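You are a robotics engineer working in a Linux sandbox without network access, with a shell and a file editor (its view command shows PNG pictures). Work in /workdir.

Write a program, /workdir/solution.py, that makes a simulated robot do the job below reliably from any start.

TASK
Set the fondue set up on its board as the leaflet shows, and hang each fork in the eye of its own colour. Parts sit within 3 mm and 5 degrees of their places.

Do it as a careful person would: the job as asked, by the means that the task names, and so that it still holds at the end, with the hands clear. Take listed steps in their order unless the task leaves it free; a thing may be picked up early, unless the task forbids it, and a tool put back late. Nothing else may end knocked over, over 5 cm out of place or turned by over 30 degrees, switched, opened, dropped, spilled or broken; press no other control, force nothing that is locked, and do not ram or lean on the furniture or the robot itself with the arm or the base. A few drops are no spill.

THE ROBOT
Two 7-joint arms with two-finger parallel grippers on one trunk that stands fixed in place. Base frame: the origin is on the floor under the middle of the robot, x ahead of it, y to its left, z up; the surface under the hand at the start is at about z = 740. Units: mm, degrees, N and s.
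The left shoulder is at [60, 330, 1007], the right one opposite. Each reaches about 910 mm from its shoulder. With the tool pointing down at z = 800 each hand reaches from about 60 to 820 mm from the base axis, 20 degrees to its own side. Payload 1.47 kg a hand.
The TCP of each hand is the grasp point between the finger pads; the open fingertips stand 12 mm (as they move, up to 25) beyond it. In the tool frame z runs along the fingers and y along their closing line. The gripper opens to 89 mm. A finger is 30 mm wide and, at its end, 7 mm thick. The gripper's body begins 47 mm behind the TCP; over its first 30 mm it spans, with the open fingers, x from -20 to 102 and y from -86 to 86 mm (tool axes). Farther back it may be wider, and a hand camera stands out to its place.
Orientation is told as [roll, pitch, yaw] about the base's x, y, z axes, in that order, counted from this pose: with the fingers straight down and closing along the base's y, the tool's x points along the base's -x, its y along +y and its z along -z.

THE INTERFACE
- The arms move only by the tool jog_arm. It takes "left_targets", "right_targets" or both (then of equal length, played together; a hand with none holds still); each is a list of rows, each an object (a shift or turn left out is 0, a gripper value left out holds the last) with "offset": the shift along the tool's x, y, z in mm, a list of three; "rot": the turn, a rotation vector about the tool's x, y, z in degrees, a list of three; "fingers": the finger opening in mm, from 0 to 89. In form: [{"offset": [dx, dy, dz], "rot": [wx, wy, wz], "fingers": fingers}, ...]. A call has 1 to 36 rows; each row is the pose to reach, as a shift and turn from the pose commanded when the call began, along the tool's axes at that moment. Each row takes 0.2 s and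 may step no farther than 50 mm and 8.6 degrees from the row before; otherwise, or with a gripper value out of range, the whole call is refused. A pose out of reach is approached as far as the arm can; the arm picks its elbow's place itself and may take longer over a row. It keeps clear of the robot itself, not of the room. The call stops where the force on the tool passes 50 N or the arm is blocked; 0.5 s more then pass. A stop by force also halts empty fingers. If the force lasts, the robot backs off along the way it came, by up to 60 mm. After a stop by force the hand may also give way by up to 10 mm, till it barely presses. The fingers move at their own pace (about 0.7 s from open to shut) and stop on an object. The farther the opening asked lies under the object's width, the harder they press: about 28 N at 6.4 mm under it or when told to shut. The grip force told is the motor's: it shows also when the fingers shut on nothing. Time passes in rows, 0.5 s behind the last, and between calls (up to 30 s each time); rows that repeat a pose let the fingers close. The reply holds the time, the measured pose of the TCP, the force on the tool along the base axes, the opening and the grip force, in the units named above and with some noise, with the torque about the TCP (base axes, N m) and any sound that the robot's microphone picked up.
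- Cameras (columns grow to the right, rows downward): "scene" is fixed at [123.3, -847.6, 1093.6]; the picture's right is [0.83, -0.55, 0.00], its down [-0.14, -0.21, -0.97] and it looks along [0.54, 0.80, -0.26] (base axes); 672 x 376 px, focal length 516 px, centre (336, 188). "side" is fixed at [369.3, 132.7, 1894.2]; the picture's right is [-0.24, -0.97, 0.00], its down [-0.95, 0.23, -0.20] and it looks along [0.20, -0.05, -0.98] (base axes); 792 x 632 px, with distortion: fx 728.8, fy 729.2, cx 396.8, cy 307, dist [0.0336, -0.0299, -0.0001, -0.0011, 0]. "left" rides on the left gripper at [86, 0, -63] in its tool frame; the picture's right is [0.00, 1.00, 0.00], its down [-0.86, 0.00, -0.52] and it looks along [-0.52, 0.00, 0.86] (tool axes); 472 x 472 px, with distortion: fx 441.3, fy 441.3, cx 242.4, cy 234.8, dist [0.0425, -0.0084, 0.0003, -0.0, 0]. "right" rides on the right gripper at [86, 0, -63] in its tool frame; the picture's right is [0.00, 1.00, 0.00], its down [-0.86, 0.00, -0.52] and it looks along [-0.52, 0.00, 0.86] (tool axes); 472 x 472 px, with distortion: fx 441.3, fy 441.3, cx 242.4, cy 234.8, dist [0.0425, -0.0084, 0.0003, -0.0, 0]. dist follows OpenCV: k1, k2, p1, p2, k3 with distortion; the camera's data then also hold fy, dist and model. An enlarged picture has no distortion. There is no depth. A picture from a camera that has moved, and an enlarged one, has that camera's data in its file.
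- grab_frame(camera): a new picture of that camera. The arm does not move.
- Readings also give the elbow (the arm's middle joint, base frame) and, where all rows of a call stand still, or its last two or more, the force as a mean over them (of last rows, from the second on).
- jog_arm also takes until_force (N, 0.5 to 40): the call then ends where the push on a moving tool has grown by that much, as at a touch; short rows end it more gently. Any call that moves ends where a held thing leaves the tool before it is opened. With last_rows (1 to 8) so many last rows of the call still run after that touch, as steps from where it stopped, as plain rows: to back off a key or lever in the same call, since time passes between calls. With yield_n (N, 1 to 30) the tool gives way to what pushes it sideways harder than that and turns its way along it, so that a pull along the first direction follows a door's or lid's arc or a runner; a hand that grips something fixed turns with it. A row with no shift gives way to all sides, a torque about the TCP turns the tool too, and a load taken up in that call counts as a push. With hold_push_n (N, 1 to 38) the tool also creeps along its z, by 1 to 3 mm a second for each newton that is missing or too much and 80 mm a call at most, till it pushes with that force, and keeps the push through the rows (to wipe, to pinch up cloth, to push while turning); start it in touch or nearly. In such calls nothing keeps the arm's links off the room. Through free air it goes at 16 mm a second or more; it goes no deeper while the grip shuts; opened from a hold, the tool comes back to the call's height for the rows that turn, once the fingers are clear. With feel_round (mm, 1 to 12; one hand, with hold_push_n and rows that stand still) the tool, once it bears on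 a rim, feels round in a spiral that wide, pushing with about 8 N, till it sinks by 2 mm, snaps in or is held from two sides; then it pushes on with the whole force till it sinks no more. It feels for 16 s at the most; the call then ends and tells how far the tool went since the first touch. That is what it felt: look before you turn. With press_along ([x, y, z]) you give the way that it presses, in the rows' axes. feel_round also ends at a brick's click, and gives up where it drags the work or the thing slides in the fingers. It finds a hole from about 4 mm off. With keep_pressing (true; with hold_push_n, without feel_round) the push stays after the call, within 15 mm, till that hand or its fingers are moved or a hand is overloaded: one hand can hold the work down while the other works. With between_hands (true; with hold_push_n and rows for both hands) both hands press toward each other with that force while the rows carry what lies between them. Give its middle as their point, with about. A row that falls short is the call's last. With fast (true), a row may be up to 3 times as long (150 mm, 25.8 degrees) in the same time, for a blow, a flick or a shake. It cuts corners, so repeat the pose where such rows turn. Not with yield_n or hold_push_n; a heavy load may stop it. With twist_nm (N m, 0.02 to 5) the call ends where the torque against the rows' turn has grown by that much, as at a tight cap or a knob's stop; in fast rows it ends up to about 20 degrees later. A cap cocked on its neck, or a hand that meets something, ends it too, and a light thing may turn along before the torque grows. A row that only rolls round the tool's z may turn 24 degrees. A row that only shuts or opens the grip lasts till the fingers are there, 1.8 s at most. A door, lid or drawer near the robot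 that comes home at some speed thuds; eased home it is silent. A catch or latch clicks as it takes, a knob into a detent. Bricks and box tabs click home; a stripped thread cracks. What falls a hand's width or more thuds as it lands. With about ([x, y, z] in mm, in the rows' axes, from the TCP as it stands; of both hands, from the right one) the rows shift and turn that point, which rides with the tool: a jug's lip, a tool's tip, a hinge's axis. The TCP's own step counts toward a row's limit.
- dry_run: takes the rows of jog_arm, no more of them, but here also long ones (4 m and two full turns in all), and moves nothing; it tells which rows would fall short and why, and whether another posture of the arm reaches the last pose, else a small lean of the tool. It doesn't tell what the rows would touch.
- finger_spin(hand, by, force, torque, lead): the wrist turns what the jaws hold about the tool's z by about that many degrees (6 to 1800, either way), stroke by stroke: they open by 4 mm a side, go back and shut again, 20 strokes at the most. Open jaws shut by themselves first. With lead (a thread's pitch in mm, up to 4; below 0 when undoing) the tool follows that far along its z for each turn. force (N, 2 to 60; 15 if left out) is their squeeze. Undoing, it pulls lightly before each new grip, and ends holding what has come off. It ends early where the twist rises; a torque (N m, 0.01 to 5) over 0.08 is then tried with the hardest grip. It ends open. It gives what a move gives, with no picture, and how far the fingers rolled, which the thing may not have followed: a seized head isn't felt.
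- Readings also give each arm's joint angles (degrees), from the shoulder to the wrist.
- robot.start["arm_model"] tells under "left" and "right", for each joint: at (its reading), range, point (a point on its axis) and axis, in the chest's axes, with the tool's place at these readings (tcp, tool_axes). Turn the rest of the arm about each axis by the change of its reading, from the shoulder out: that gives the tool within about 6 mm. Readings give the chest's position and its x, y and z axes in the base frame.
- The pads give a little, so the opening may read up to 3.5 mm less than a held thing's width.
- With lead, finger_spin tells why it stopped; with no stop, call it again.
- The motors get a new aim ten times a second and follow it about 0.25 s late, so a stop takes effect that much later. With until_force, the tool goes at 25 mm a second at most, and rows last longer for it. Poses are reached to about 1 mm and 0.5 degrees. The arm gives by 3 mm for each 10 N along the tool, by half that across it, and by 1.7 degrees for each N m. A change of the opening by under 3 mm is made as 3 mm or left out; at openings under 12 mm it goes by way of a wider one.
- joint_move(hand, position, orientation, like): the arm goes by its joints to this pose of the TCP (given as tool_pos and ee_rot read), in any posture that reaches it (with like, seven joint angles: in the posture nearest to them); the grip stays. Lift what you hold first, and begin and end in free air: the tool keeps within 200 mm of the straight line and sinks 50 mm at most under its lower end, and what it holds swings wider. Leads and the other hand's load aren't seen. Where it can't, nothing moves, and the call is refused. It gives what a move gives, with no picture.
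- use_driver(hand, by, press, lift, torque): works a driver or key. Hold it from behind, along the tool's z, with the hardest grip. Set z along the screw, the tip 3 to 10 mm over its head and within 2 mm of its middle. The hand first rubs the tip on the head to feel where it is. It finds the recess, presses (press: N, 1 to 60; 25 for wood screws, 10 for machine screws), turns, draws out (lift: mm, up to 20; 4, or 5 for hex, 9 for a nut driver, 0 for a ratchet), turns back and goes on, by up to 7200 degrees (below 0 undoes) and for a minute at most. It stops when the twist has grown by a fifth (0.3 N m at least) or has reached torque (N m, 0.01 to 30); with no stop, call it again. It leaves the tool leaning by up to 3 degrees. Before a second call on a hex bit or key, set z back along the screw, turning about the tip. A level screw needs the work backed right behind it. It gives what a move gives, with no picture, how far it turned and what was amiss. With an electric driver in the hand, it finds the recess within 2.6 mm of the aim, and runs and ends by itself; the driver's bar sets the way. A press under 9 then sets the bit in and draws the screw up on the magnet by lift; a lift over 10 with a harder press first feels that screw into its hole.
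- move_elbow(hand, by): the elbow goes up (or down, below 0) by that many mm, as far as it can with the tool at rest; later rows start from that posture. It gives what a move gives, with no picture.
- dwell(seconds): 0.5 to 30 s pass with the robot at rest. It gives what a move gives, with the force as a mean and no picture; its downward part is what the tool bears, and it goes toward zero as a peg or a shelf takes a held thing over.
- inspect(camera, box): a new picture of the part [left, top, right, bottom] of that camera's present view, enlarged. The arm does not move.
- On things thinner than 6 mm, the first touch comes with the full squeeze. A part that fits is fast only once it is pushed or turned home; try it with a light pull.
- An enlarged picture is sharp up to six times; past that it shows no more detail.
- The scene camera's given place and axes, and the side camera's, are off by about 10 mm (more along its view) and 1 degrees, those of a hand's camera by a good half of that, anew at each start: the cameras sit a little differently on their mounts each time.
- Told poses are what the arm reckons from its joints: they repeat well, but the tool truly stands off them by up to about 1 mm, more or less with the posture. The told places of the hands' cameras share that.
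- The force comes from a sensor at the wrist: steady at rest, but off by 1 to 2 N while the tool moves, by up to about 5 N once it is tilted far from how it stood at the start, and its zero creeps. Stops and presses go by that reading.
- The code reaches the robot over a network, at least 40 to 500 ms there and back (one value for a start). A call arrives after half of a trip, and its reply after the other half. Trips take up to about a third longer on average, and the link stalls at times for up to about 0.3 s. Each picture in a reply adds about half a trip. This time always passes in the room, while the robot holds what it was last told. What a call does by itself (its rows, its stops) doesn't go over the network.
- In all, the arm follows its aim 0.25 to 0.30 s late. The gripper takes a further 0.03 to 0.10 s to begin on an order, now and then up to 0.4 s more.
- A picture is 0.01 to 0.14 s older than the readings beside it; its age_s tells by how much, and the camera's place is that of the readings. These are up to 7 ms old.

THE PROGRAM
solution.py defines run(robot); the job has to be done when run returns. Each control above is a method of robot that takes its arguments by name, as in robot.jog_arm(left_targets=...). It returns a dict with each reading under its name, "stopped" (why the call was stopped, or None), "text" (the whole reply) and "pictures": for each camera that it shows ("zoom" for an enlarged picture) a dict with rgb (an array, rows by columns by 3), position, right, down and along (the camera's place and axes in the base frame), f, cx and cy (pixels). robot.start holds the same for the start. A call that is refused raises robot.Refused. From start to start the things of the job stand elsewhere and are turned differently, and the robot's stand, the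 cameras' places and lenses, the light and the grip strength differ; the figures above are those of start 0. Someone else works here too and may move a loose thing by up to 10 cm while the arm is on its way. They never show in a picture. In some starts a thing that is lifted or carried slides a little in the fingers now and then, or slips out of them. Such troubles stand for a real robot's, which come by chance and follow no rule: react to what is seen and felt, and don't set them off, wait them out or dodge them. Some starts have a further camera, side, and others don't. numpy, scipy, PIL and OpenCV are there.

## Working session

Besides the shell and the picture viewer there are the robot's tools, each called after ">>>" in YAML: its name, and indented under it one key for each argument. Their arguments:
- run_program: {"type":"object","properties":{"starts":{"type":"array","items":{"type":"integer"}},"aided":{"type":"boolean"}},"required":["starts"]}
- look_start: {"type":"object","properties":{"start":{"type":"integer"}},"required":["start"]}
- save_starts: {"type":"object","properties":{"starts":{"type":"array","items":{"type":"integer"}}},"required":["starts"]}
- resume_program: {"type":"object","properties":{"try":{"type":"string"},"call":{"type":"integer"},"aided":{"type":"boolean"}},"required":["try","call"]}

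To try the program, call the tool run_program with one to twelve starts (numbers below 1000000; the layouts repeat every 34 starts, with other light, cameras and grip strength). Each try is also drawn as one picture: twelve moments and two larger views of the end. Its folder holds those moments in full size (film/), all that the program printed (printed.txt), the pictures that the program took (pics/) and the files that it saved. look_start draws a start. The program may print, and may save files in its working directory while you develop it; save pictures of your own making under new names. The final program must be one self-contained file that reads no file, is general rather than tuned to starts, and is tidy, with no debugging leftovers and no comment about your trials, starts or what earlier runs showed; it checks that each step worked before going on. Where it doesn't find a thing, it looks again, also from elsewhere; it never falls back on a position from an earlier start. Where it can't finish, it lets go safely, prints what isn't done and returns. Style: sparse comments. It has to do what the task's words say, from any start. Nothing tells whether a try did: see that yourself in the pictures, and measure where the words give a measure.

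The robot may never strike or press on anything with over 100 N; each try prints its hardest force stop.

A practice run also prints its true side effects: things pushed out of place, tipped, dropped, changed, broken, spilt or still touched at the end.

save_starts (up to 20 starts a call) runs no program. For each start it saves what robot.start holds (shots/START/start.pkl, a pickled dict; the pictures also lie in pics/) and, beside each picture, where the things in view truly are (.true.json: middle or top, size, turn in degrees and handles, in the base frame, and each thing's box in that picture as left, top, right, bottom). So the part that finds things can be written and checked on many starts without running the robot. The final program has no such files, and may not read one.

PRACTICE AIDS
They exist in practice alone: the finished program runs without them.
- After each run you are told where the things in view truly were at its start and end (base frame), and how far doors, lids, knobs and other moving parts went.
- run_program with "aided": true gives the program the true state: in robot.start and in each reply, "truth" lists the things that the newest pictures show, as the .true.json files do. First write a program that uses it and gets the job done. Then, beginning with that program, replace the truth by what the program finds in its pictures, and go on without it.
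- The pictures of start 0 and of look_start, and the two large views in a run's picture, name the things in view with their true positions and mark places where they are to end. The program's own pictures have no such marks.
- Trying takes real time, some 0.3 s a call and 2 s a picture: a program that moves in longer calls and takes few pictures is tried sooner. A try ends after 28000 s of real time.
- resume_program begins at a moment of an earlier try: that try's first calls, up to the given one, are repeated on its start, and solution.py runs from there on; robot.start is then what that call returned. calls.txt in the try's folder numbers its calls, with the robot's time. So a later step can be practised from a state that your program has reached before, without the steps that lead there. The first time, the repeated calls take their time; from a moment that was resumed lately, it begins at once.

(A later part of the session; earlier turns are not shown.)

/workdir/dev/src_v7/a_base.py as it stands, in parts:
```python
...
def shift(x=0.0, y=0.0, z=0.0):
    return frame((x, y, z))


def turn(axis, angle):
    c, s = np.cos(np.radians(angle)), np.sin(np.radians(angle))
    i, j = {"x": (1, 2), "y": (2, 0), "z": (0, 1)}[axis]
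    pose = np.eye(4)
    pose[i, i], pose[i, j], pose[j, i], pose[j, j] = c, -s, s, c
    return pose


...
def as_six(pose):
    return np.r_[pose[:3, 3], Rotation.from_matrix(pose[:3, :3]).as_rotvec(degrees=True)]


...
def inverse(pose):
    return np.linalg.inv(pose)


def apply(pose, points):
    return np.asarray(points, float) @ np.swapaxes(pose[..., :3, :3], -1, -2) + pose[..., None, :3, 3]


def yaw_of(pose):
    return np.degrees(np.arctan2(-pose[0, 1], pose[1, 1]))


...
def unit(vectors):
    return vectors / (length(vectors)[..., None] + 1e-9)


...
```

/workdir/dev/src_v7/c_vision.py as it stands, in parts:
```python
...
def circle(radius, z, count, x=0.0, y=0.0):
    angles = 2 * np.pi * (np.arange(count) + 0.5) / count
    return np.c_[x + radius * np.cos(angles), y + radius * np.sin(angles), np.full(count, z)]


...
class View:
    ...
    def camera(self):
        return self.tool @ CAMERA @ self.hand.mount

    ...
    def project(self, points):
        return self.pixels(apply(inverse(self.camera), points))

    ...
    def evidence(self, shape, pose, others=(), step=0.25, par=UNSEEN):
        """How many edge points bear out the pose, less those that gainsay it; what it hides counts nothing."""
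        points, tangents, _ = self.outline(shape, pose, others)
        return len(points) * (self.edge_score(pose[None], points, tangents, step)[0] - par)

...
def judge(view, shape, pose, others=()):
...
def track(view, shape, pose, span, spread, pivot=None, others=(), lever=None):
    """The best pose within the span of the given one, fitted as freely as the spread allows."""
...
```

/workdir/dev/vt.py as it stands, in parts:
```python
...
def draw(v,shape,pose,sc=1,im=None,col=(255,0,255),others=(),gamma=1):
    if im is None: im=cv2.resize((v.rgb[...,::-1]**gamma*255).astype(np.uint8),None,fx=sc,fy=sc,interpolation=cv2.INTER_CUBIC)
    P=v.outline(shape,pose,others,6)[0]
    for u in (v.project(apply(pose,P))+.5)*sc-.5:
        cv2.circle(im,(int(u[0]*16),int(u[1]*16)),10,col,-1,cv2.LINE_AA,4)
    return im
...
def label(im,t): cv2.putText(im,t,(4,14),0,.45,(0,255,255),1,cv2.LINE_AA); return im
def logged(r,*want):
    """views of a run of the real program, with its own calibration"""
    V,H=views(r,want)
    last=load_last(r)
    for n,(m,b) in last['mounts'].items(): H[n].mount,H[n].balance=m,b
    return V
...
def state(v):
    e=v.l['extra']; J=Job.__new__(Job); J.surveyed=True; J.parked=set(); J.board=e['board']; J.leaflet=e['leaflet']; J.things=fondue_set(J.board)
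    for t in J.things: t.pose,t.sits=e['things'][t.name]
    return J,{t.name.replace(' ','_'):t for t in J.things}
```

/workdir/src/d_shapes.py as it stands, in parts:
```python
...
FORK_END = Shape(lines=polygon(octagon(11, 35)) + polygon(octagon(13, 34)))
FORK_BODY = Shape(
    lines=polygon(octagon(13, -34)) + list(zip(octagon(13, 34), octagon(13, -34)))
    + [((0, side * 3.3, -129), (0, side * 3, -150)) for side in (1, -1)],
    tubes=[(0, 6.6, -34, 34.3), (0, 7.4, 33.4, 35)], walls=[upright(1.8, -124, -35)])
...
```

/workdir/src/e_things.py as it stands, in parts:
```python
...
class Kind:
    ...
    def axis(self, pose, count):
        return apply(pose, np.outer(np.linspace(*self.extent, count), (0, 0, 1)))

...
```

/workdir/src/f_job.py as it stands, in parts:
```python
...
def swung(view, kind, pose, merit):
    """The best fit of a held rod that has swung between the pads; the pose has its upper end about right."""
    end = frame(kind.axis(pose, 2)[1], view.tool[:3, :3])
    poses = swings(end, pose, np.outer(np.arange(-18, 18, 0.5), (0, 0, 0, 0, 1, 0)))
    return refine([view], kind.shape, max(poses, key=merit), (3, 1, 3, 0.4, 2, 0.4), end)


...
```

>>> run_program:
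  starts: [113,118,119,120,121,122,123,124]
  aided: true

```text
start 113: the program ran to its end; ended at 955 s after 501 calls; force stops 0; side effects: none; picture: runs/033_start113/film.png
truly, at the start (base frame, mm): fondue board middle [628.0, -60.0, 812.0], turned -89.0 degrees; stove leg middle [722.0, -296.0, 785.0], turned -101.0 degrees; stove leg middle [715.0, -336.0, 785.0], turned -101.0 degrees; stove leg middle [707.0, -375.0, 785.0], turned -101.0 degrees; burner bowl middle [458.0, -14.0, 753.0], turned -163.0 degrees; fuel tin middle [490.0, -103.0, 756.0], turned 72.0 degrees; burner cover middle [394.0, -172.0, 747.0], turned 74.0 degrees; burner snuffer middle [684.0, -521.0, 752.0], turned -49.0 degrees; stove ring middle [440.0, 201.0, 756.0], turned -95.0 degrees; fondue pot middle [675.0, 440.0, 775.0], turned -96.0 degrees; splash guard middle [648.0, 203.0, 753.0], turned 98.0 degrees; red fondue fork middle [467.0, -376.0, 761.0], turned -105.0 degrees; yellow fondue fork middle [494.0, -278.0, 761.0], turned -105.0 degrees; green fondue fork middle [450.0, -442.0, 761.0], turned -105.0 degrees; blue fondue fork middle [476.0, -344.0, 761.0], turned -105.0 degrees; white fondue fork middle [485.0, -311.0, 761.0], turned -105.0 degrees
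truly, at the end (base frame, mm): fondue board middle [628.0, -60.0, 812.0], turned -89.0 degrees; stove leg middle [596.0, -52.0, 800.0], turned -106.0 degrees; stove leg middle [594.0, 55.0, 800.0], turned -65.0 degrees; stove leg middle [688.0, 4.0, 800.0], turned -69.0 degrees; burner bowl middle [627.0, 3.0, 773.0], turned 171.0 degrees; fuel tin middle [626.0, 3.0, 780.0], turned 74.0 degrees; burner cover middle [627.0, 3.0, 793.0], turned 79.0 degrees; burner snuffer middle [627.0, 4.0, 806.0], turned 28.0 degrees; stove ring middle [636.0, 2.0, 834.0], turned -89.0 degrees; fondue pot middle [595.0, 0.0, 864.0], turned -88.0 degrees; splash guard middle [626.0, 2.0, 901.0], turned 79.0 degrees; red fondue fork middle [630.0, -195.0, 862.0], turned 88.0 degrees; yellow fondue fork middle [661.0, -176.0, 862.0], turned 119.0 degrees; green fondue fork middle [661.0, -140.0, 862.0], turned 122.0 degrees; blue fondue fork middle [629.0, -124.0, 862.0], turned 95.0 degrees; white fondue fork middle [601.0, -143.0, 862.0], turned 108.0 degrees
[68]   SETBACK look burner_bowl in pick: the fingers closed to 0 mm 
[83]   found burner bowl loose rel [ -65.7 -211.   -20. ] lean 0.0 yaw 88.9 err[ 0.2 -0.4 -0. ] 
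The fondue set is up.
rss 492 time 955

start 118: the program ran to its end; ended at 1021 s after 521 calls; force stops 0; side effects: none; picture: runs/033_start118/film.png
truly, at the start (base frame, mm): fondue board middle [642.0, -5.0, 812.0], turned -91.0 degrees; stove leg middle [681.0, -218.0, 785.0], turned -87.0 degrees; stove leg middle [683.0, -258.0, 785.0], turned -87.0 degrees; stove leg middle [686.0, -298.0, 785.0], turned -87.0 degrees; burner bowl middle [471.0, -138.0, 753.0], turned -21.0 degrees; fuel tin middle [358.0, -11.0, 756.0], turned -151.0 degrees; burner cover middle [442.0, 22.0, 747.0], turned 84.0 degrees; burner snuffer middle [662.0, -388.0, 752.0], turned 35.0 degrees; stove ring middle [467.0, 201.0, 756.0], turned -88.0 degrees; fondue pot middle [617.0, 474.0, 775.0], turned 66.0 degrees; splash guard middle [654.0, 239.0, 753.0], turned -91.0 degrees; red fondue fork middle [505.0, -338.0, 761.0], turned -95.0 degrees; yellow fondue fork middle [514.0, -237.0, 761.0], turned -95.0 degrees; green fondue fork middle [499.0, -406.0, 761.0], turned -95.0 degrees; blue fondue fork middle [508.0, -305.0, 761.0], turned -95.0 degrees; white fondue fork middle [511.0, -271.0, 761.0], turned -95.0 degrees
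truly, at the end (base frame, mm): fondue board middle [642.0, -5.0, 812.0], turned -91.0 degrees; stove leg middle [613.0, 111.0, 800.0], turned -57.0 degrees; stove leg middle [611.0, 4.0, 800.0], turned -92.0 degrees; stove leg middle [705.0, 56.0, 800.0], turned -89.0 degrees; burner bowl middle [643.0, 56.0, 773.0], turned -23.0 degrees; fuel tin middle [643.0, 56.0, 780.0], turned -127.0 degrees; burner cover middle [644.0, 57.0, 793.0], turned 97.0 degrees; burner snuffer middle [644.0, 57.0, 806.0], turned 73.0 degrees; stove ring middle [653.0, 57.0, 834.0], turned -91.0 degrees; fondue pot middle [612.0, 57.0, 864.0], turned -90.0 degrees; splash guard middle [643.0, 57.0, 901.0], turned -107.0 degrees; red fondue fork middle [640.0, -140.0, 862.0], turned 123.0 degrees; yellow fondue fork middle [671.0, -123.0, 862.0], turned 123.0 degrees; green fondue fork middle [672.0, -88.0, 862.0], turned 127.0 degrees; blue fondue fork middle [642.0, -69.0, 862.0], turned 99.0 degrees; white fondue fork middle [609.0, -87.0, 862.0], turned 113.0 degrees
[200]    [stopped] left the tool moved [-30.   7.  70.] gap 0.0
[201]   SETBACK look leg_2 in transfer: slip 
[223]   found leg 2 loose rel [327.9  75.7  -4.5] lean 19.4 yaw 49.5 err[10.2 -8.5  1.5] 
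The fondue set is up.
rss 503 time 1021

start 119: the program ran to its end; ended at 892 s after 480 calls; force stops 0; side effects: none; picture: runs/033_start119/film.png
truly, at the start (base frame, mm): fondue board middle [579.0, 37.0, 812.0], turned -90.0 degrees; stove leg middle [671.0, -190.0, 785.0], turned -96.0 degrees; stove leg middle [667.0, -230.0, 785.0], turned -96.0 degrees; stove leg middle [663.0, -270.0, 785.0], turned -96.0 degrees; burner bowl middle [338.0, 103.0, 753.0], turned -71.0 degrees; fuel tin middle [447.0, 136.0, 756.0], turned -169.0 degrees; burner cover middle [434.0, 42.0, 747.0], turned 112.0 degrees; burner snuffer middle [505.0, -437.0, 752.0], turned -87.0 degrees; stove ring middle [405.0, 274.0, 756.0], turned -89.0 degrees; fondue pot middle [671.0, 535.0, 775.0], turned 97.0 degrees; splash guard middle [592.0, 291.0, 753.0], turned -89.0 degrees; red fondue fork middle [443.0, -279.0, 761.0], turned -83.0 degrees; yellow fondue fork middle [430.0, -178.0, 761.0], turned -83.0 degrees; green fondue fork middle [451.0, -346.0, 761.0], turned -83.0 degrees; blue fondue fork middle [438.0, -245.0, 761.0], turned -83.0 degrees; white fondue fork middle [434.0, -211.0, 761.0], turned -83.0 degrees
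truly, at the end (base frame, mm): fondue board middle [579.0, 37.0, 812.0], turned -90.0 degrees; stove leg middle [640.0, 99.0, 800.0], turned -72.0 degrees; stove leg middle [548.0, 153.0, 800.0], turned -60.0 degrees; stove leg middle [548.0, 45.0, 800.0], turned -124.0 degrees; burner bowl middle [579.0, 99.0, 773.0], turned -56.0 degrees; fuel tin middle [579.0, 99.0, 780.0], turned -162.0 degrees; burner cover middle [579.0, 99.0, 793.0], turned 126.0 degrees; stove ring middle [589.0, 99.0, 834.0], turned -90.0 degrees; fondue pot middle [547.0, 98.0, 864.0], turned -89.0 degrees; splash guard middle [579.0, 99.0, 901.0], turned -109.0 degrees; red fondue fork middle [580.0, -98.0, 862.0], turned 99.0 degrees; yellow fondue fork middle [611.0, -81.0, 862.0], turned 129.0 degrees; green fondue fork middle [610.0, -44.0, 862.0], turned 132.0 degrees; blue fondue fork middle [579.0, -27.0, 862.0], turned 105.0 degrees; white fondue fork middle [548.0, -45.0, 862.0], turned 105.0 degrees; purple fondue fork middle [549.0, -82.0, 862.0], turned 132.0 degrees
[87]   SETBACK look fuel_tin in pick: the fingers closed to 0 mm 
[101]   found fuel tin loose rel [ -37.  -212.4  -24. ] lean 0.0 yaw 89.9 err[-0.4  0.3  0. ] 
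The fondue set is up.
rss 494 time 892

start 120: the program ran to its end; ended at 901 s after 453 calls; force stops 0; side effects: none; picture: runs/033_start120/film.png
truly, at the start (base frame, mm): fondue board middle [663.0, -6.0, 812.0], turned -91.0 degrees; stove leg middle [709.0, -263.0, 785.0], turned -75.0 degrees; stove leg middle [719.0, -302.0, 785.0], turned -75.0 degrees; stove leg middle [729.0, -341.0, 785.0], turned -75.0 degrees; burner bowl middle [500.0, -18.0, 753.0], turned 176.0 degrees; fuel tin middle [414.0, -16.0, 756.0], turned -35.0 degrees; burner cover middle [489.0, -140.0, 747.0], turned -34.0 degrees; burner snuffer middle [812.0, -405.0, 752.0], turned -7.0 degrees; stove ring middle [472.0, 245.0, 756.0], turned -94.0 degrees; fondue pot middle [673.0, 507.0, 775.0], turned -159.0 degrees; splash guard middle [681.0, 283.0, 753.0], turned -100.0 degrees; red fondue fork middle [513.0, -357.0, 761.0], turned -88.0 degrees; yellow fondue fork middle [509.0, -255.0, 761.0], turned -88.0 degrees; green fondue fork middle [515.0, -425.0, 761.0], turned -88.0 degrees; blue fondue fork middle [511.0, -323.0, 761.0], turned -88.0 degrees; white fondue fork middle [510.0, -289.0, 761.0], turned -88.0 degrees
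truly, at the end (base frame, mm): fondue board middle [663.0, -6.0, 812.0], turned -91.0 degrees; stove leg middle [631.0, 3.0, 800.0], turned -111.0 degrees; stove leg middle [633.0, 110.0, 800.0], turned -40.0 degrees; stove leg middle [725.0, 55.0, 800.0], turned -74.0 degrees; burner bowl middle [664.0, 55.0, 773.0], turned -170.0 degrees; fuel tin middle [664.0, 55.0, 780.0], turned -14.0 degrees; burner cover middle [664.0, 56.0, 793.0], turned -39.0 degrees; burner snuffer middle [664.0, 55.0, 806.0], turned 31.0 degrees; stove ring middle [672.0, 56.0, 834.0], turned -91.0 degrees; fondue pot middle [632.0, 56.0, 864.0], turned -91.0 degrees; splash guard middle [663.0, 55.0, 902.0], turned -120.0 degrees; red fondue fork middle [661.0, -143.0, 862.0], turned 122.0 degrees; yellow fondue fork middle [692.0, -125.0, 862.0], turned 93.0 degrees; green fondue fork middle [693.0, -88.0, 862.0], turned 96.0 degrees; blue fondue fork middle [662.0, -70.0, 862.0], turned 114.0 degrees; white fondue fork middle [630.0, -89.0, 862.0], turned 128.0 degrees
[441]   lower hover purple_fork HIGH 108.2 [0.4, -0.3, 0.4]
The fondue set is up.
rss 494 time 901

start 121: the program ran to its end; ended at 829 s after 494 calls; force stops 0; side effects: none; picture: runs/033_start121/film.png
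truly, at the start (base frame, mm): fondue board middle [681.0, -61.0, 812.0], turned -90.0 degrees; stove leg middle [715.0, -285.0, 785.0], turned -90.0 degrees; stove leg middle [715.0, -325.0, 785.0], turned -90.0 degrees; stove leg middle [715.0, -365.0, 785.0], turned -90.0 degrees; burner bowl middle [536.0, 70.0, 753.0], turned 77.0 degrees; fuel tin middle [485.0, -230.0, 756.0], turned -4.0 degrees; burner cover middle [517.0, -134.0, 747.0], turned 125.0 degrees; burner snuffer middle [703.0, -482.0, 752.0], turned 6.0 degrees; stove ring middle [508.0, 222.0, 756.0], turned -77.0 degrees; fondue pot middle [611.0, 402.0, 775.0], turned -81.0 degrees; splash guard middle [679.0, 218.0, 753.0], turned -4.0 degrees; red fondue fork middle [565.0, -417.0, 761.0], turned -88.0 degrees; yellow fondue fork middle [562.0, -315.0, 761.0], turned -88.0 degrees; green fondue fork middle [568.0, -485.0, 761.0], turned -88.0 degrees; blue fondue fork middle [564.0, -383.0, 761.0], turned -88.0 degrees; white fondue fork middle [563.0, -349.0, 761.0], turned -88.0 degrees
truly, at the end (base frame, mm): fondue board middle [681.0, -61.0, 812.0], turned -90.0 degrees; stove leg middle [650.0, -52.0, 800.0], turned -128.0 degrees; stove leg middle [650.0, 55.0, 800.0], turned -57.0 degrees; stove leg middle [743.0, 1.0, 800.0], turned -90.0 degrees; burner bowl middle [682.0, 1.0, 773.0], turned 78.0 degrees; fuel tin middle [682.0, 1.0, 780.0], turned 21.0 degrees; burner cover middle [681.0, 1.0, 793.0], turned 150.0 degrees; burner snuffer middle [681.0, 1.0, 806.0], turned 47.0 degrees; stove ring middle [691.0, 1.0, 834.0], turned -90.0 degrees; fondue pot middle [650.0, 1.0, 864.0], turned -90.0 degrees; splash guard middle [683.0, 1.0, 901.0], turned -21.0 degrees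; red fondue fork middle [682.0, -197.0, 862.0], turned 87.0 degrees; yellow fondue fork middle [713.0, -179.0, 862.0], turned 88.0 degrees; green fondue fork middle [714.0, -143.0, 862.0], turned 91.0 degrees; blue fondue fork middle [682.0, -125.0, 862.0], turned 93.0 degrees; white fondue fork middle [649.0, -144.0, 862.0], turned 107.0 degrees
[106]   SETBACK look burner_cover in pick: the fingers closed to 0 mm 
[142]   found burner cover loose rel [ 211.3 -155.1  -46. ] lean 0.0 yaw 90.4 err[ 0.2 -0.3 -0. ] 
The fondue set is up.
rss 496 time 829

start 122: the program ran to its end; ended at 855 s after 463 calls; force stops 0; side effects: none; picture: runs/033_start122/film.png
truly, at the start (base frame, mm): fondue board middle [630.0, 43.0, 812.0], turned -87.0 degrees; stove leg middle [701.0, -176.0, 785.0], turned -74.0 degrees; stove leg middle [712.0, -214.0, 785.0], turned -74.0 degrees; stove leg middle [724.0, -253.0, 785.0], turned -74.0 degrees; burner bowl middle [398.0, 140.0, 753.0], turned 45.0 degrees; fuel tin middle [490.0, 55.0, 756.0], turned 77.0 degrees; burner cover middle [477.0, -101.0, 747.0], turned 50.0 degrees; burner snuffer middle [862.0, -252.0, 752.0], turned 56.0 degrees; stove ring middle [440.0, 310.0, 756.0], turned -63.0 degrees; fondue pot middle [749.0, 517.0, 775.0], turned 111.0 degrees; splash guard middle [635.0, 316.0, 753.0], turned -97.0 degrees; red fondue fork middle [554.0, -324.0, 761.0], turned -87.0 degrees; yellow fondue fork middle [550.0, -222.0, 761.0], turned -87.0 degrees; green fondue fork middle [558.0, -392.0, 761.0], turned -87.0 degrees; blue fondue fork middle [553.0, -290.0, 761.0], turned -87.0 degrees; white fondue fork middle [551.0, -256.0, 761.0], turned -87.0 degrees
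truly, at the end (base frame, mm): fondue board middle [630.0, 43.0, 812.0], turned -87.0 degrees; stove leg middle [689.0, 109.0, 800.0], turned -52.0 degrees; stove leg middle [593.0, 157.0, 800.0], turned -41.0 degrees; stove leg middle [599.0, 50.0, 800.0], turned -75.0 degrees; burner bowl middle [627.0, 105.0, 773.0], turned 52.0 degrees; fuel tin middle [628.0, 104.0, 780.0], turned 87.0 degrees; burner cover middle [628.0, 105.0, 793.0], turned 14.0 degrees; burner snuffer middle [628.0, 105.0, 806.0], turned 89.0 degrees; stove ring middle [637.0, 106.0, 834.0], turned -86.0 degrees; fondue pot middle [596.0, 103.0, 864.0], turned -86.0 degrees; splash guard middle [627.0, 106.0, 901.0], turned -56.0 degrees; red fondue fork middle [637.0, -93.0, 862.0], turned 127.0 degrees; yellow fondue fork middle [667.0, -74.0, 862.0], turned 128.0 degrees; green fondue fork middle [666.0, -37.0, 862.0], turned 101.0 degrees; blue fondue fork middle [634.0, -20.0, 862.0], turned 118.0 degrees; white fondue fork middle [603.0, -40.0, 862.0], turned 133.0 degrees
The fondue set is up.
rss 494 time 854

start 123: the program ran to its end; ended at 814 s after 445 calls; force stops 0; side effects: none; picture: runs/033_start123/film.png
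truly, at the start (base frame, mm): fondue board middle [525.0, -57.0, 812.0], turned -85.0 degrees; stove leg middle [662.0, -286.0, 785.0], turned -85.0 degrees; stove leg middle [665.0, -325.0, 785.0], turned -85.0 degrees; stove leg middle [669.0, -365.0, 785.0], turned -85.0 degrees; burner bowl middle [351.0, 89.0, 753.0], turned -2.0 degrees; fuel tin middle [320.0, -307.0, 756.0], turned 128.0 degrees; burner cover middle [369.0, -143.0, 747.0], turned -100.0 degrees; burner snuffer middle [710.0, -482.0, 752.0], turned 102.0 degrees; stove ring middle [419.0, 208.0, 756.0], turned -91.0 degrees; fondue pot middle [561.0, 395.0, 775.0], turned -59.0 degrees; splash guard middle [581.0, 192.0, 753.0], turned -89.0 degrees; red fondue fork middle [466.0, -416.0, 761.0], turned -92.0 degrees; yellow fondue fork middle [469.0, -315.0, 761.0], turned -92.0 degrees; green fondue fork middle [463.0, -484.0, 761.0], turned -92.0 degrees; blue fondue fork middle [467.0, -382.0, 761.0], turned -92.0 degrees; white fondue fork middle [468.0, -349.0, 761.0], turned -92.0 degrees
truly, at the end (base frame, mm): fondue board middle [525.0, -57.0, 812.0], turned -85.0 degrees; stove leg middle [493.0, -51.0, 800.0], turned -27.0 degrees; stove leg middle [484.0, 56.0, 800.0], turned -43.0 degrees; stove leg middle [581.0, 10.0, 800.0], turned -55.0 degrees; burner bowl middle [520.0, 5.0, 773.0], turned 2.0 degrees; fuel tin middle [521.0, 4.0, 780.0], turned 160.0 degrees; burner cover middle [520.0, 4.0, 793.0], turned -108.0 degrees; burner snuffer middle [520.0, 5.0, 806.0], turned 151.0 degrees; stove ring middle [530.0, 5.0, 834.0], turned -85.0 degrees; fondue pot middle [489.0, 1.0, 864.0], turned -85.0 degrees; splash guard middle [520.0, 4.0, 901.0], turned -110.0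 degrees; red fondue fork middle [535.0, -193.0, 862.0], turned 121.0 degrees; yellow fondue fork middle [565.0, -172.0, 862.0], turned 107.0 degrees; green fondue fork middle [563.0, -136.0, 862.0], turned 96.0 degrees; blue fondue fork middle [530.0, -121.0, 862.0], turned 129.0 degrees; white fondue fork middle [501.0, -140.0, 862.0], turned 144.0 degrees
The fondue set is up.
rss 489 time 814

start 124: the program ran to its end; ended at 1261 s after 597 calls; force stops 0; side effects: none; picture: runs/033_start124/film.png
truly, at the start (base frame, mm): fondue board middle [714.0, 43.0, 812.0], turned 93.0 degrees; stove leg middle [766.0, -170.0, 785.0], turned -93.0 degrees; stove leg middle [764.0, -210.0, 785.0], turned -93.0 degrees; stove leg middle [762.0, -249.0, 785.0], turned -93.0 degrees; burner bowl middle [476.0, 121.0, 753.0], turned 97.0 degrees; fuel tin middle [556.0, -61.0, 756.0], turned -39.0 degrees; burner cover middle [461.0, 4.0, 747.0], turned 139.0 degrees; burner snuffer middle [813.0, -418.0, 752.0], turned 24.0 degrees; stove ring middle [516.0, 289.0, 756.0], turned -94.0 degrees; fondue pot middle [701.0, 523.0, 775.0], turned -159.0 degrees; splash guard middle [721.0, 291.0, 753.0], turned -85.0 degrees; red fondue fork middle [621.0, -310.0, 761.0], turned -88.0 degrees; yellow fondue fork middle [618.0, -208.0, 761.0], turned -88.0 degrees; green fondue fork middle [623.0, -378.0, 761.0], turned -88.0 degrees; blue fondue fork middle [620.0, -276.0, 761.0], turned -88.0 degrees; white fondue fork middle [619.0, -242.0, 761.0], turned -88.0 degrees
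truly, at the end (base frame, mm): fondue board middle [714.0, 43.0, 812.0], turned 93.0 degrees; stove leg middle [745.0, 35.0, 800.0], turned -17.0 degrees; stove leg middle [750.0, -71.0, 800.0], turned -52.0 degrees; stove leg middle [655.0, -22.0, 800.0], turned -72.0 degrees; burner bowl middle [716.0, -20.0, 773.0], turned 126.0 degrees; fuel tin middle [717.0, -19.0, 780.0], turned -28.0 degrees; burner cover middle [717.0, -19.0, 793.0], turned 150.0 degrees; burner snuffer middle [718.0, -19.0, 806.0], turned 56.0 degrees; stove ring middle [722.0, -28.0, 834.0], turned -147.0 degrees; fondue pot middle [747.0, -20.0, 865.0], turned 92.0 degrees; splash guard middle [717.0, -19.0, 902.0], turned -109.0 degrees; red fondue fork middle [708.0, 178.0, 862.0], turned 128.0 degrees; yellow fondue fork middle [677.0, 159.0, 862.0], turned 114.0 degrees; green fondue fork middle [680.0, 124.0, 862.0], turned 111.0 degrees; blue fondue fork middle [711.0, 107.0, 862.0], turned 109.0 degrees; white fondue fork middle [741.0, 126.0, 862.0], turned 109.0 degrees
[380]   SETBACK examine white_fork in examine: no camera gets there 
[417]   SETBACK examine white_fork in examine: no camera gets there 0.39/0.94 0.31/0.95 0.44/0.94 0.28/0.96 0.24/0.99 0.24/0.99
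The fondue set is up.
rss 491 time 1260
```

```bash
cd /workdir; grep -n -B8 -A8 "HIGH" runs/033_start120/out.txt | cut -c1-200; echo; grep -n -B9 -A16 "SETBACK" runs/033_start124/out.txt | cut -c1-200 | head -70
```

```text
125-[413 829s]   lower -0.2 [0.6, -0.3, -0.1]
126-[416 832s]   verify white fork True 0.64/1.00 0.60/1.00 0.59/1.00 [ 1.1 -0.3  0. ] err[-0.6 -0.9 58. ]
127-[416 832s] purple fork right tilt 38 margin 22
128-[420 839s]   confirm 0.71/1.00 
129-[422 842s]   confirm 0.69/1.00 
130-[425 848s]   picked gap 12.8 force 23.5
131-[436 861s]   sight 0.79/1.00 0.40/1.00 0.65/1.00 held moved [-0.5 -0.1 -1.3 -0.   0.1 -0. ]  board [0.4 0.1] 0.8 err[-0.6 -0.9  0. ]
132-[439 866s]   sight 0.74/1.00 0.49/1.00 0.97/1.00 held moved [ 1.2  0.1 -5.8  0.2 -2.9  0. ] SLID board [0.9 0.5] 0.7 err[-0.1 -0.5  0. ]
133:[441 873s]   lower hover purple_fork HIGH 108.2 [0.4, -0.3, 0.4]
134-[445 876s]   sight 0.72/1.00 0.49/1.00 0.85/1.00 held moved [-1.2  0.   2.6  0.1  2.3 -0. ]  board [0.8 0.2] 0.7 err[-0.2 -0.9  0. ]
135-[449 894s]   lower -3.9 [0.6, -0.3, 0.1]
136-[452 897s]   verify purple fork True 0.59/1.00 0.60/1.00 0.61/1.00 [0.8 1.1 0. ] 

100-[335 716s]   confirm 0.77/1.00 0.77/1.00 0.70/1.00 err[0.5 1.4 0. ]
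101-[337 718s]   confirm 0.70/1.00 err[0.9 1.4 0. ]
102-[340 726s]   picked gap 12.9 force 21.0
103-[349 739s]   sight 0.72/1.00 0.66/1.00 0.76/1.00 held moved [ 0.7 -0.1  0.5  0.1  0.3  0. ]  board [-0.8 -1.4] 0.1 err[-0.5 -0.6  0. ]
104-[352 744s]   sight 0.54/1.00 0.51/1.00 0.72/1.00 held moved [-0.1  0.  -0.5  0.1 -0.2 -0.1]  board [-1.1 -1.9] 0.2 err[-0.8 -1.1  0. ]
105-[356 762s]   lower -0.7 [0.5, -0.2, 1.3]
106-[359 766s]   verify white fork False 0.72/1.00 0.49/0.87 0.49/0.87 False 
107-[367 781s]   examine white fork 1 [741. 127. 920.] e0.54 p0.81 lean 0 err[-0.3  0.9 58. ] 
108-[380 808s]   examine white fork 2 [741. 127. 920.] e0.59 p0.84 lean 0 err[ 0.5  0.7 58. ] 
109:[380 808s]   SETBACK examine white_fork in examine: no camera gets there 
110-[392 830s]   examine white fork 1 [943. 230. 746.] None 
111:[417 882s]   SETBACK examine white_fork in examine: no camera gets there 0.39/0.94 0.31/0.95 0.44/0.94 0.28/0.96 0.24/0.99 0.24/0.99
112-[435 918s]   examine white fork 2 [ 857. -198.  766.] e0.52 p0.95 lean 142 err[ 119.1 -328.9  -72.4] 
113-[446 940s]   examine white fork 6 [ 884. -207.  767.] e0.55 p0.96 lean 150 err[ 129.  -326.6  -67.4] 
114-[468 989s]   examine white fork 2 [ 918. -202.  920.] None 
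115-[477 1006s]   examine white fork 2 [ 840. -155.  746.] None 
116-[482 1019s]   found white fork sits rel [-0.2 -0.3 -0. ] lean 0.0 yaw -119.8 err[ 0.5  1.2 58. ] 
117-[482 1019s] red fork right tilt 22 margin 28
118-[487 1028s]   confirm 0.68/1.00 err[0.3 1.3 0. ]
119-[489 1031s]   confirm 0.72/1.00 err[0.9 1.3 0. ]
120-[492 1038s]   picked gap 13.3 force 21.1
121-[500 1050s]   sight 0.74/1.00 0.57/1.00 0.75/1.00 held moved [ 0.4 -0.1  0.  -0.1  0.1  0.2]  board [-0.2 -1.7] -0.2 err[-0.1 -0.8  0. ]
122-[503 1055s]   sight 0.80/1.00 0.56/1.00 0.72/1.00 held moved [-0.1  0.1 -0.1  0.2  0.  -0.1]  board [-0.5 -1.7] -0.2 err[-0.3 -0.8 -0. ]
123-[507 1073s]   lower -1.2 [0.2, 0.0, 1.4]
124-[510 1077s]   verify red fork True 0.64/1.00 0.65/1.00 0.66/1.00 [-1.  -0.1 -0. ] err[-0.7  0.8 58. ]
125-[510 1077s] blue fork right tilt 22 margin 30
126-[515 1086s]   confirm 0.70/1.00 err[0.5 1.7 0. ]
127-[517 1089s]   confirm 0.78/1.00 err[0.5 1.8 0. ]
```

```bash
cd /workdir/dev; cat > b6.py <<'E'
from vt import *
V=[v for v in logged('../runs/033_start124') if 358<v.l['call']<447 and v.focus<500]
print([(v.l['call'],v.tag[:4]) for v in V])
S=[v for v in V if v.tag[:4] in('afte','exam')]
ims=[]
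for v in S[:3]+S[-5:]:
    J,T=state(v); p=v.l['extra'].get('pose')
    im=draw(v,T['white_fork'].kind.shape,p,1)
    for q in v.project(apply(J.leaflet,[(0,210,0),(0,-210,0),(50,210,86),(50,-210,86)])): cv2.circle(im,tuple(int(x) for x in np.clip(q,-999,999)),4,(0,255,0),-1)
    ims.append(label(im,'%d %s'%(v.l['call'],v.tag)))
while len(ims)%4: ims.append(0*ims[0])
cv2.imwrite('m.png',np.vstack([np.hstack(ims[i:i+4]) for i in range(0,len(ims),4)]))
print(J.leaflet[:3,3],yaw_of(J.leaflet))
E
OMP_NUM_THREADS=1 python b6.py
```

```text
[(359, 'afte'), (363, 'exam'), (367, 'exam'), (373, 'find'), (376, 'exam'), (380, 'exam'), (384, 'exam'), (388, 'exam'), (392, 'exam'), (396, 'find'), (399, 'find'), (402, 'find'), (405, 'find'), (408, 'find'), (411, 'find'), (414, 'find'), (417, 'find'), (420, 'exam'), (425, 'exam'), (428, 'exam'), (431, 'exam'), (435, 'exam'), (438, 'find'), (442, 'exam'), (446, 'exam')]
[843.     4.66 740.  ] 2.0
```

View /workdir/dev/m.png

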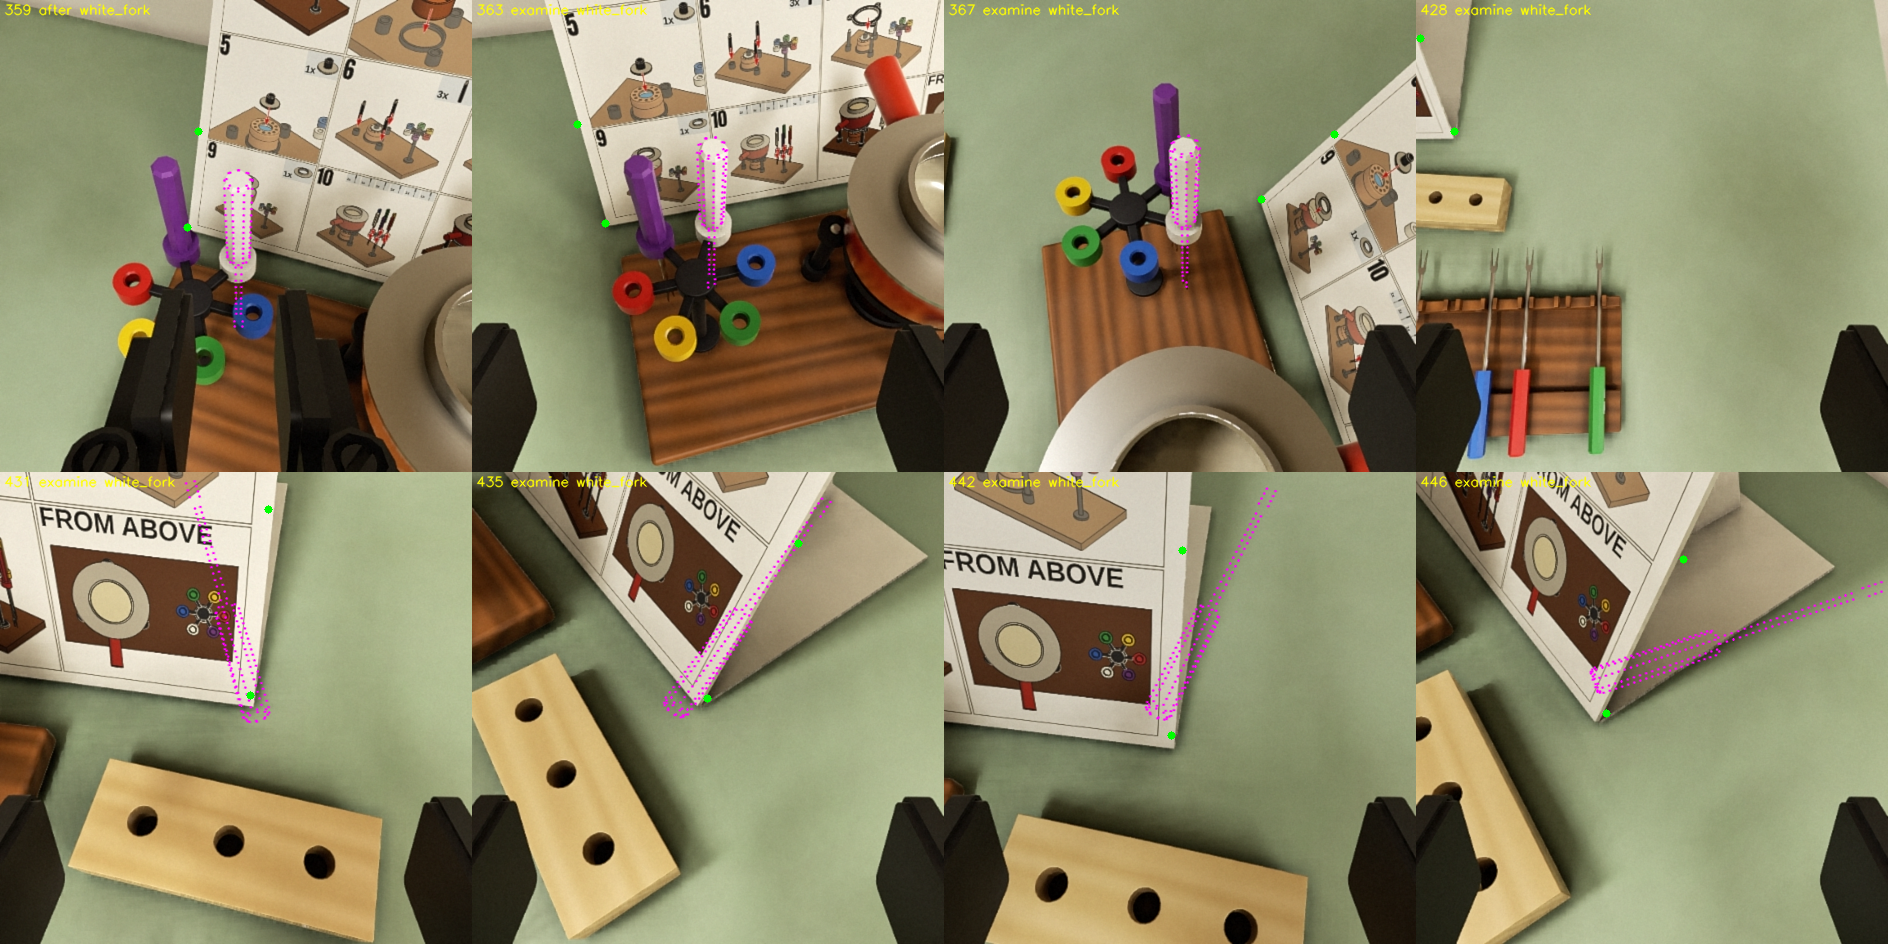

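```bash
cd /workdir/dev; cat > b7.py <<'E'
from vt import *
V=[v for v in logged('../runs/033_start120','sight purple','hover purple')]
ims=[]
for view,close in zip(V[::2],V[1::2]):
    J,T=state(view); kind=T['purple_fork'].kind; held=view.l['extra']['held']
    if not ims: H0=held
    for hh in (held,H0):
        pads, spread = view.tool @ shift(z=16), (3, 1, 3, 0.4, 1, 0.4)
        squared = hh @ turn("z", yaw_of(inverse(hh)))
        pose = track(view, FORK_END, view.tool @ squared, (13, 0, 13, 0, 0, 0), spread, pads).pose
        pose = track(close, FORK_END, pose, (1, 0.5, 1, 0, 0, 0), spread, pads).pose
        ray = unit(kind.axis(pose, 2)[1] - close.camera[:3, 3])
        merit = partial(close.evidence, FORK_BODY, step=0.35, par=0.1)
        fits = [swung(close, kind, shift(*depth * ray) @ pose, merit) for depth in range(-9, 10, 3)]
        print(view.l['call'],'end',as_six(inverse(view.tool@H0)@pose))
        for f in fits: print('   ',as_six(inverse(view.tool@H0)@f),'ev %.1f body %.1f end %.2f'%(close.evidence(kind.shape,f),merit(f),judge(close,FORK_END,f).edges))
    best=max(fits, key=lambda fit: close.evidence(kind.shape, fit) + merit(fit))
    ims.append(np.vstack([cv2.resize(np.uint8(close.rgb[...,::-1]**.6*255),(600,600),interpolation=cv2.INTER_CUBIC),cv2.resize(draw(close,kind.shape,best,600/472,gamma=.6,col=(0,255,255)),(600,600))]))
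cv2.imwrite('m.png',np.hstack(ims))
E
OMP_NUM_THREADS=1 python b7.py
```

```text
435 end [-0.55 -0.15 -3.28  0.01  0.05 -0.  ]
    [-0.06 -0.12  6.95  0.    0.69  0.01] ev -28.4 body -0.0 end 0.15
    [-0.11 -0.12  1.79 -0.02  0.26 -0.01] ev 11.9 body -0.0 end 0.27
    [-0.53 -0.1  -1.3  -0.    0.06 -0.01] ev 47.4 body 16.7 end 0.42
    [-0.54 -0.08 -3.45  0.03  0.08 -0.03] ev 37.4 body 13.1 end 0.38
    [-0.88 -0.2  -7.32 -0.15 -0.4  -0.03] ev 27.1 body 12.4 end 0.49
    [-0.88 -0.03 -7.4   0.12 -0.41 -0.02] ev 35.9 body 14.0 end 0.49
    [-0.5  -0.18 -7.34 -0.12 -1.03 -0.01] ev 47.8 body 9.2 end 0.49
435 end [-0.55 -0.15 -3.28  0.01  0.05 -0.  ]
    [-0.06 -0.12  6.95  0.    0.69  0.01] ev -28.4 body -0.0 end 0.15
    [-0.11 -0.12  1.79 -0.02  0.26 -0.01] ev 11.9 body -0.0 end 0.27
    [-0.53 -0.1  -1.3  -0.    0.06 -0.01] ev 47.4 body 16.7 end 0.42
    [-0.54 -0.08 -3.45  0.03  0.08 -0.03] ev 37.4 body 13.1 end 0.38
    [-0.88 -0.2  -7.32 -0.15 -0.4  -0.03] ev 27.1 body 12.4 end 0.49
    [-0.88 -0.03 -7.4   0.12 -0.41 -0.02] ev 35.9 body 14.0 end 0.49
    [-0.5  -0.18 -7.34 -0.12 -1.03 -0.01] ev 47.8 body 9.2 end 0.49
438 end [-1.15 -0.13 -7.43 -0.01  0.05  0.02]
    [ 0.82 -0.01 -0.88  0.17 -2.18  0.02] ev 35.8 body 36.5 end 0.37
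    [ 0.9   0.03 -0.89  0.23 -2.32  0.02] ev 34.3 body 35.5 end 0.37
    [ 0.55 -0.06 -7.05  0.12 -2.71 -0.  ] ev 40.3 body 35.4 end 0.48
    [ 0.63 -0.01 -7.08  0.19 -2.84 -0.  ] ev 42.9 body 36.3 end 0.48
    [ 0.54 -0.07 -7.12  0.09 -2.7  -0.01] ev 39.2 body 34.7 end 0.48
    [  0.31  -0.01 -13.91   0.09  -3.46   0.01] ev -33.9 body 42.1 end 0.01
    [  0.27  -0.14 -17.97   0.24  -3.56   0.01] ev -10.4 body 42.7 end 0.16
438 end [-0.49 -0.11 -3.55  0.01 -0.01 -0.  ]
    [ 1.23  0.12  4.23  0.13 -1.52 -0.01] ev 24.9 body 39.5 end 0.24
    [ 1.21 -0.08  2.49  0.14 -1.93 -0.01] ev 13.5 body 34.9 end 0.23
    [ 0.94 -0.03 -2.1   0.34 -2.19 -0.  ] ev 38.5 body 38.4 end 0.28
    [ 0.92  0.02 -3.59  0.23 -2.38 -0.  ] ev 26.1 body 35.1 end 0.37
    [ 0.88  0.02 -3.69  0.23 -2.33  0.01] ev 28.4 body 37.3 end 0.37
    [ 0.65 -0.   -7.07  0.21 -2.87 -0.02] ev 42.1 body 35.3 end 0.48
    [  0.61   0.02 -13.34   0.18  -3.01   0.02] ev 6.9 body 39.2 end 0.24
444 end [ 0.55 -0.03 -7.06  0.19 -2.76 -0.01]
    [ 3.47  0.06  0.29  0.32 -6.64  0.04] ev -4.0 body 19.0 end 0.35
    [ 3.47  0.05  0.2   0.3  -6.66  0.04] ev -3.7 body 19.2 end 0.35
    [-0.73  0.01 -4.5   0.33 -0.53 -0.01] ev 33.6 body 21.0 end 0.41
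    [ 3.38  0.03 -6.05  0.29 -7.32  0.01] ev 14.2 body 22.5 end 0.47
    [ 3.37  0.01 -6.18  0.26 -7.33  0.01] ev 14.4 body 23.1 end 0.47
    [  3.33  -0.07 -14.43   0.4   -8.23  -0.  ] ev -23.5 body 33.0 end 0.16
    [  3.18  -0.04 -17.81   0.23  -8.6   -0.02] ev -19.0 body 33.5 end 0.20
444 end [-0.57 -0.34 -2.74  0.01  0.03  0.03]
    [ 3.96 -0.33  5.8  -0.15 -5.97  0.03] ev -31.3 body 21.7 end 0.17
    [ 3.72 -0.27  4.44  0.07 -5.95  0.04] ev -24.3 body 25.1 end 0.21
    [ 3.78 -0.4  -0.03  0.15 -6.6   0.04] ev -0.2 body 24.3 end 0.34
    [ 3.65 -0.42 -1.77 -0.02 -6.96 -0.03] ev 7.1 body 24.6 end 0.37
    [ 3.5  -0.38 -3.7  -0.07 -7.06 -0.03] ev -0.4 body 22.5 end 0.34
    [ 3.49 -0.29 -6.76 -0.23 -7.52 -0.01] ev 5.2 body 20.2 end 0.44
    [  3.53  -0.33 -11.64   0.1   -7.85   0.06] ev -15.5 body 25.8 end 0.27
```

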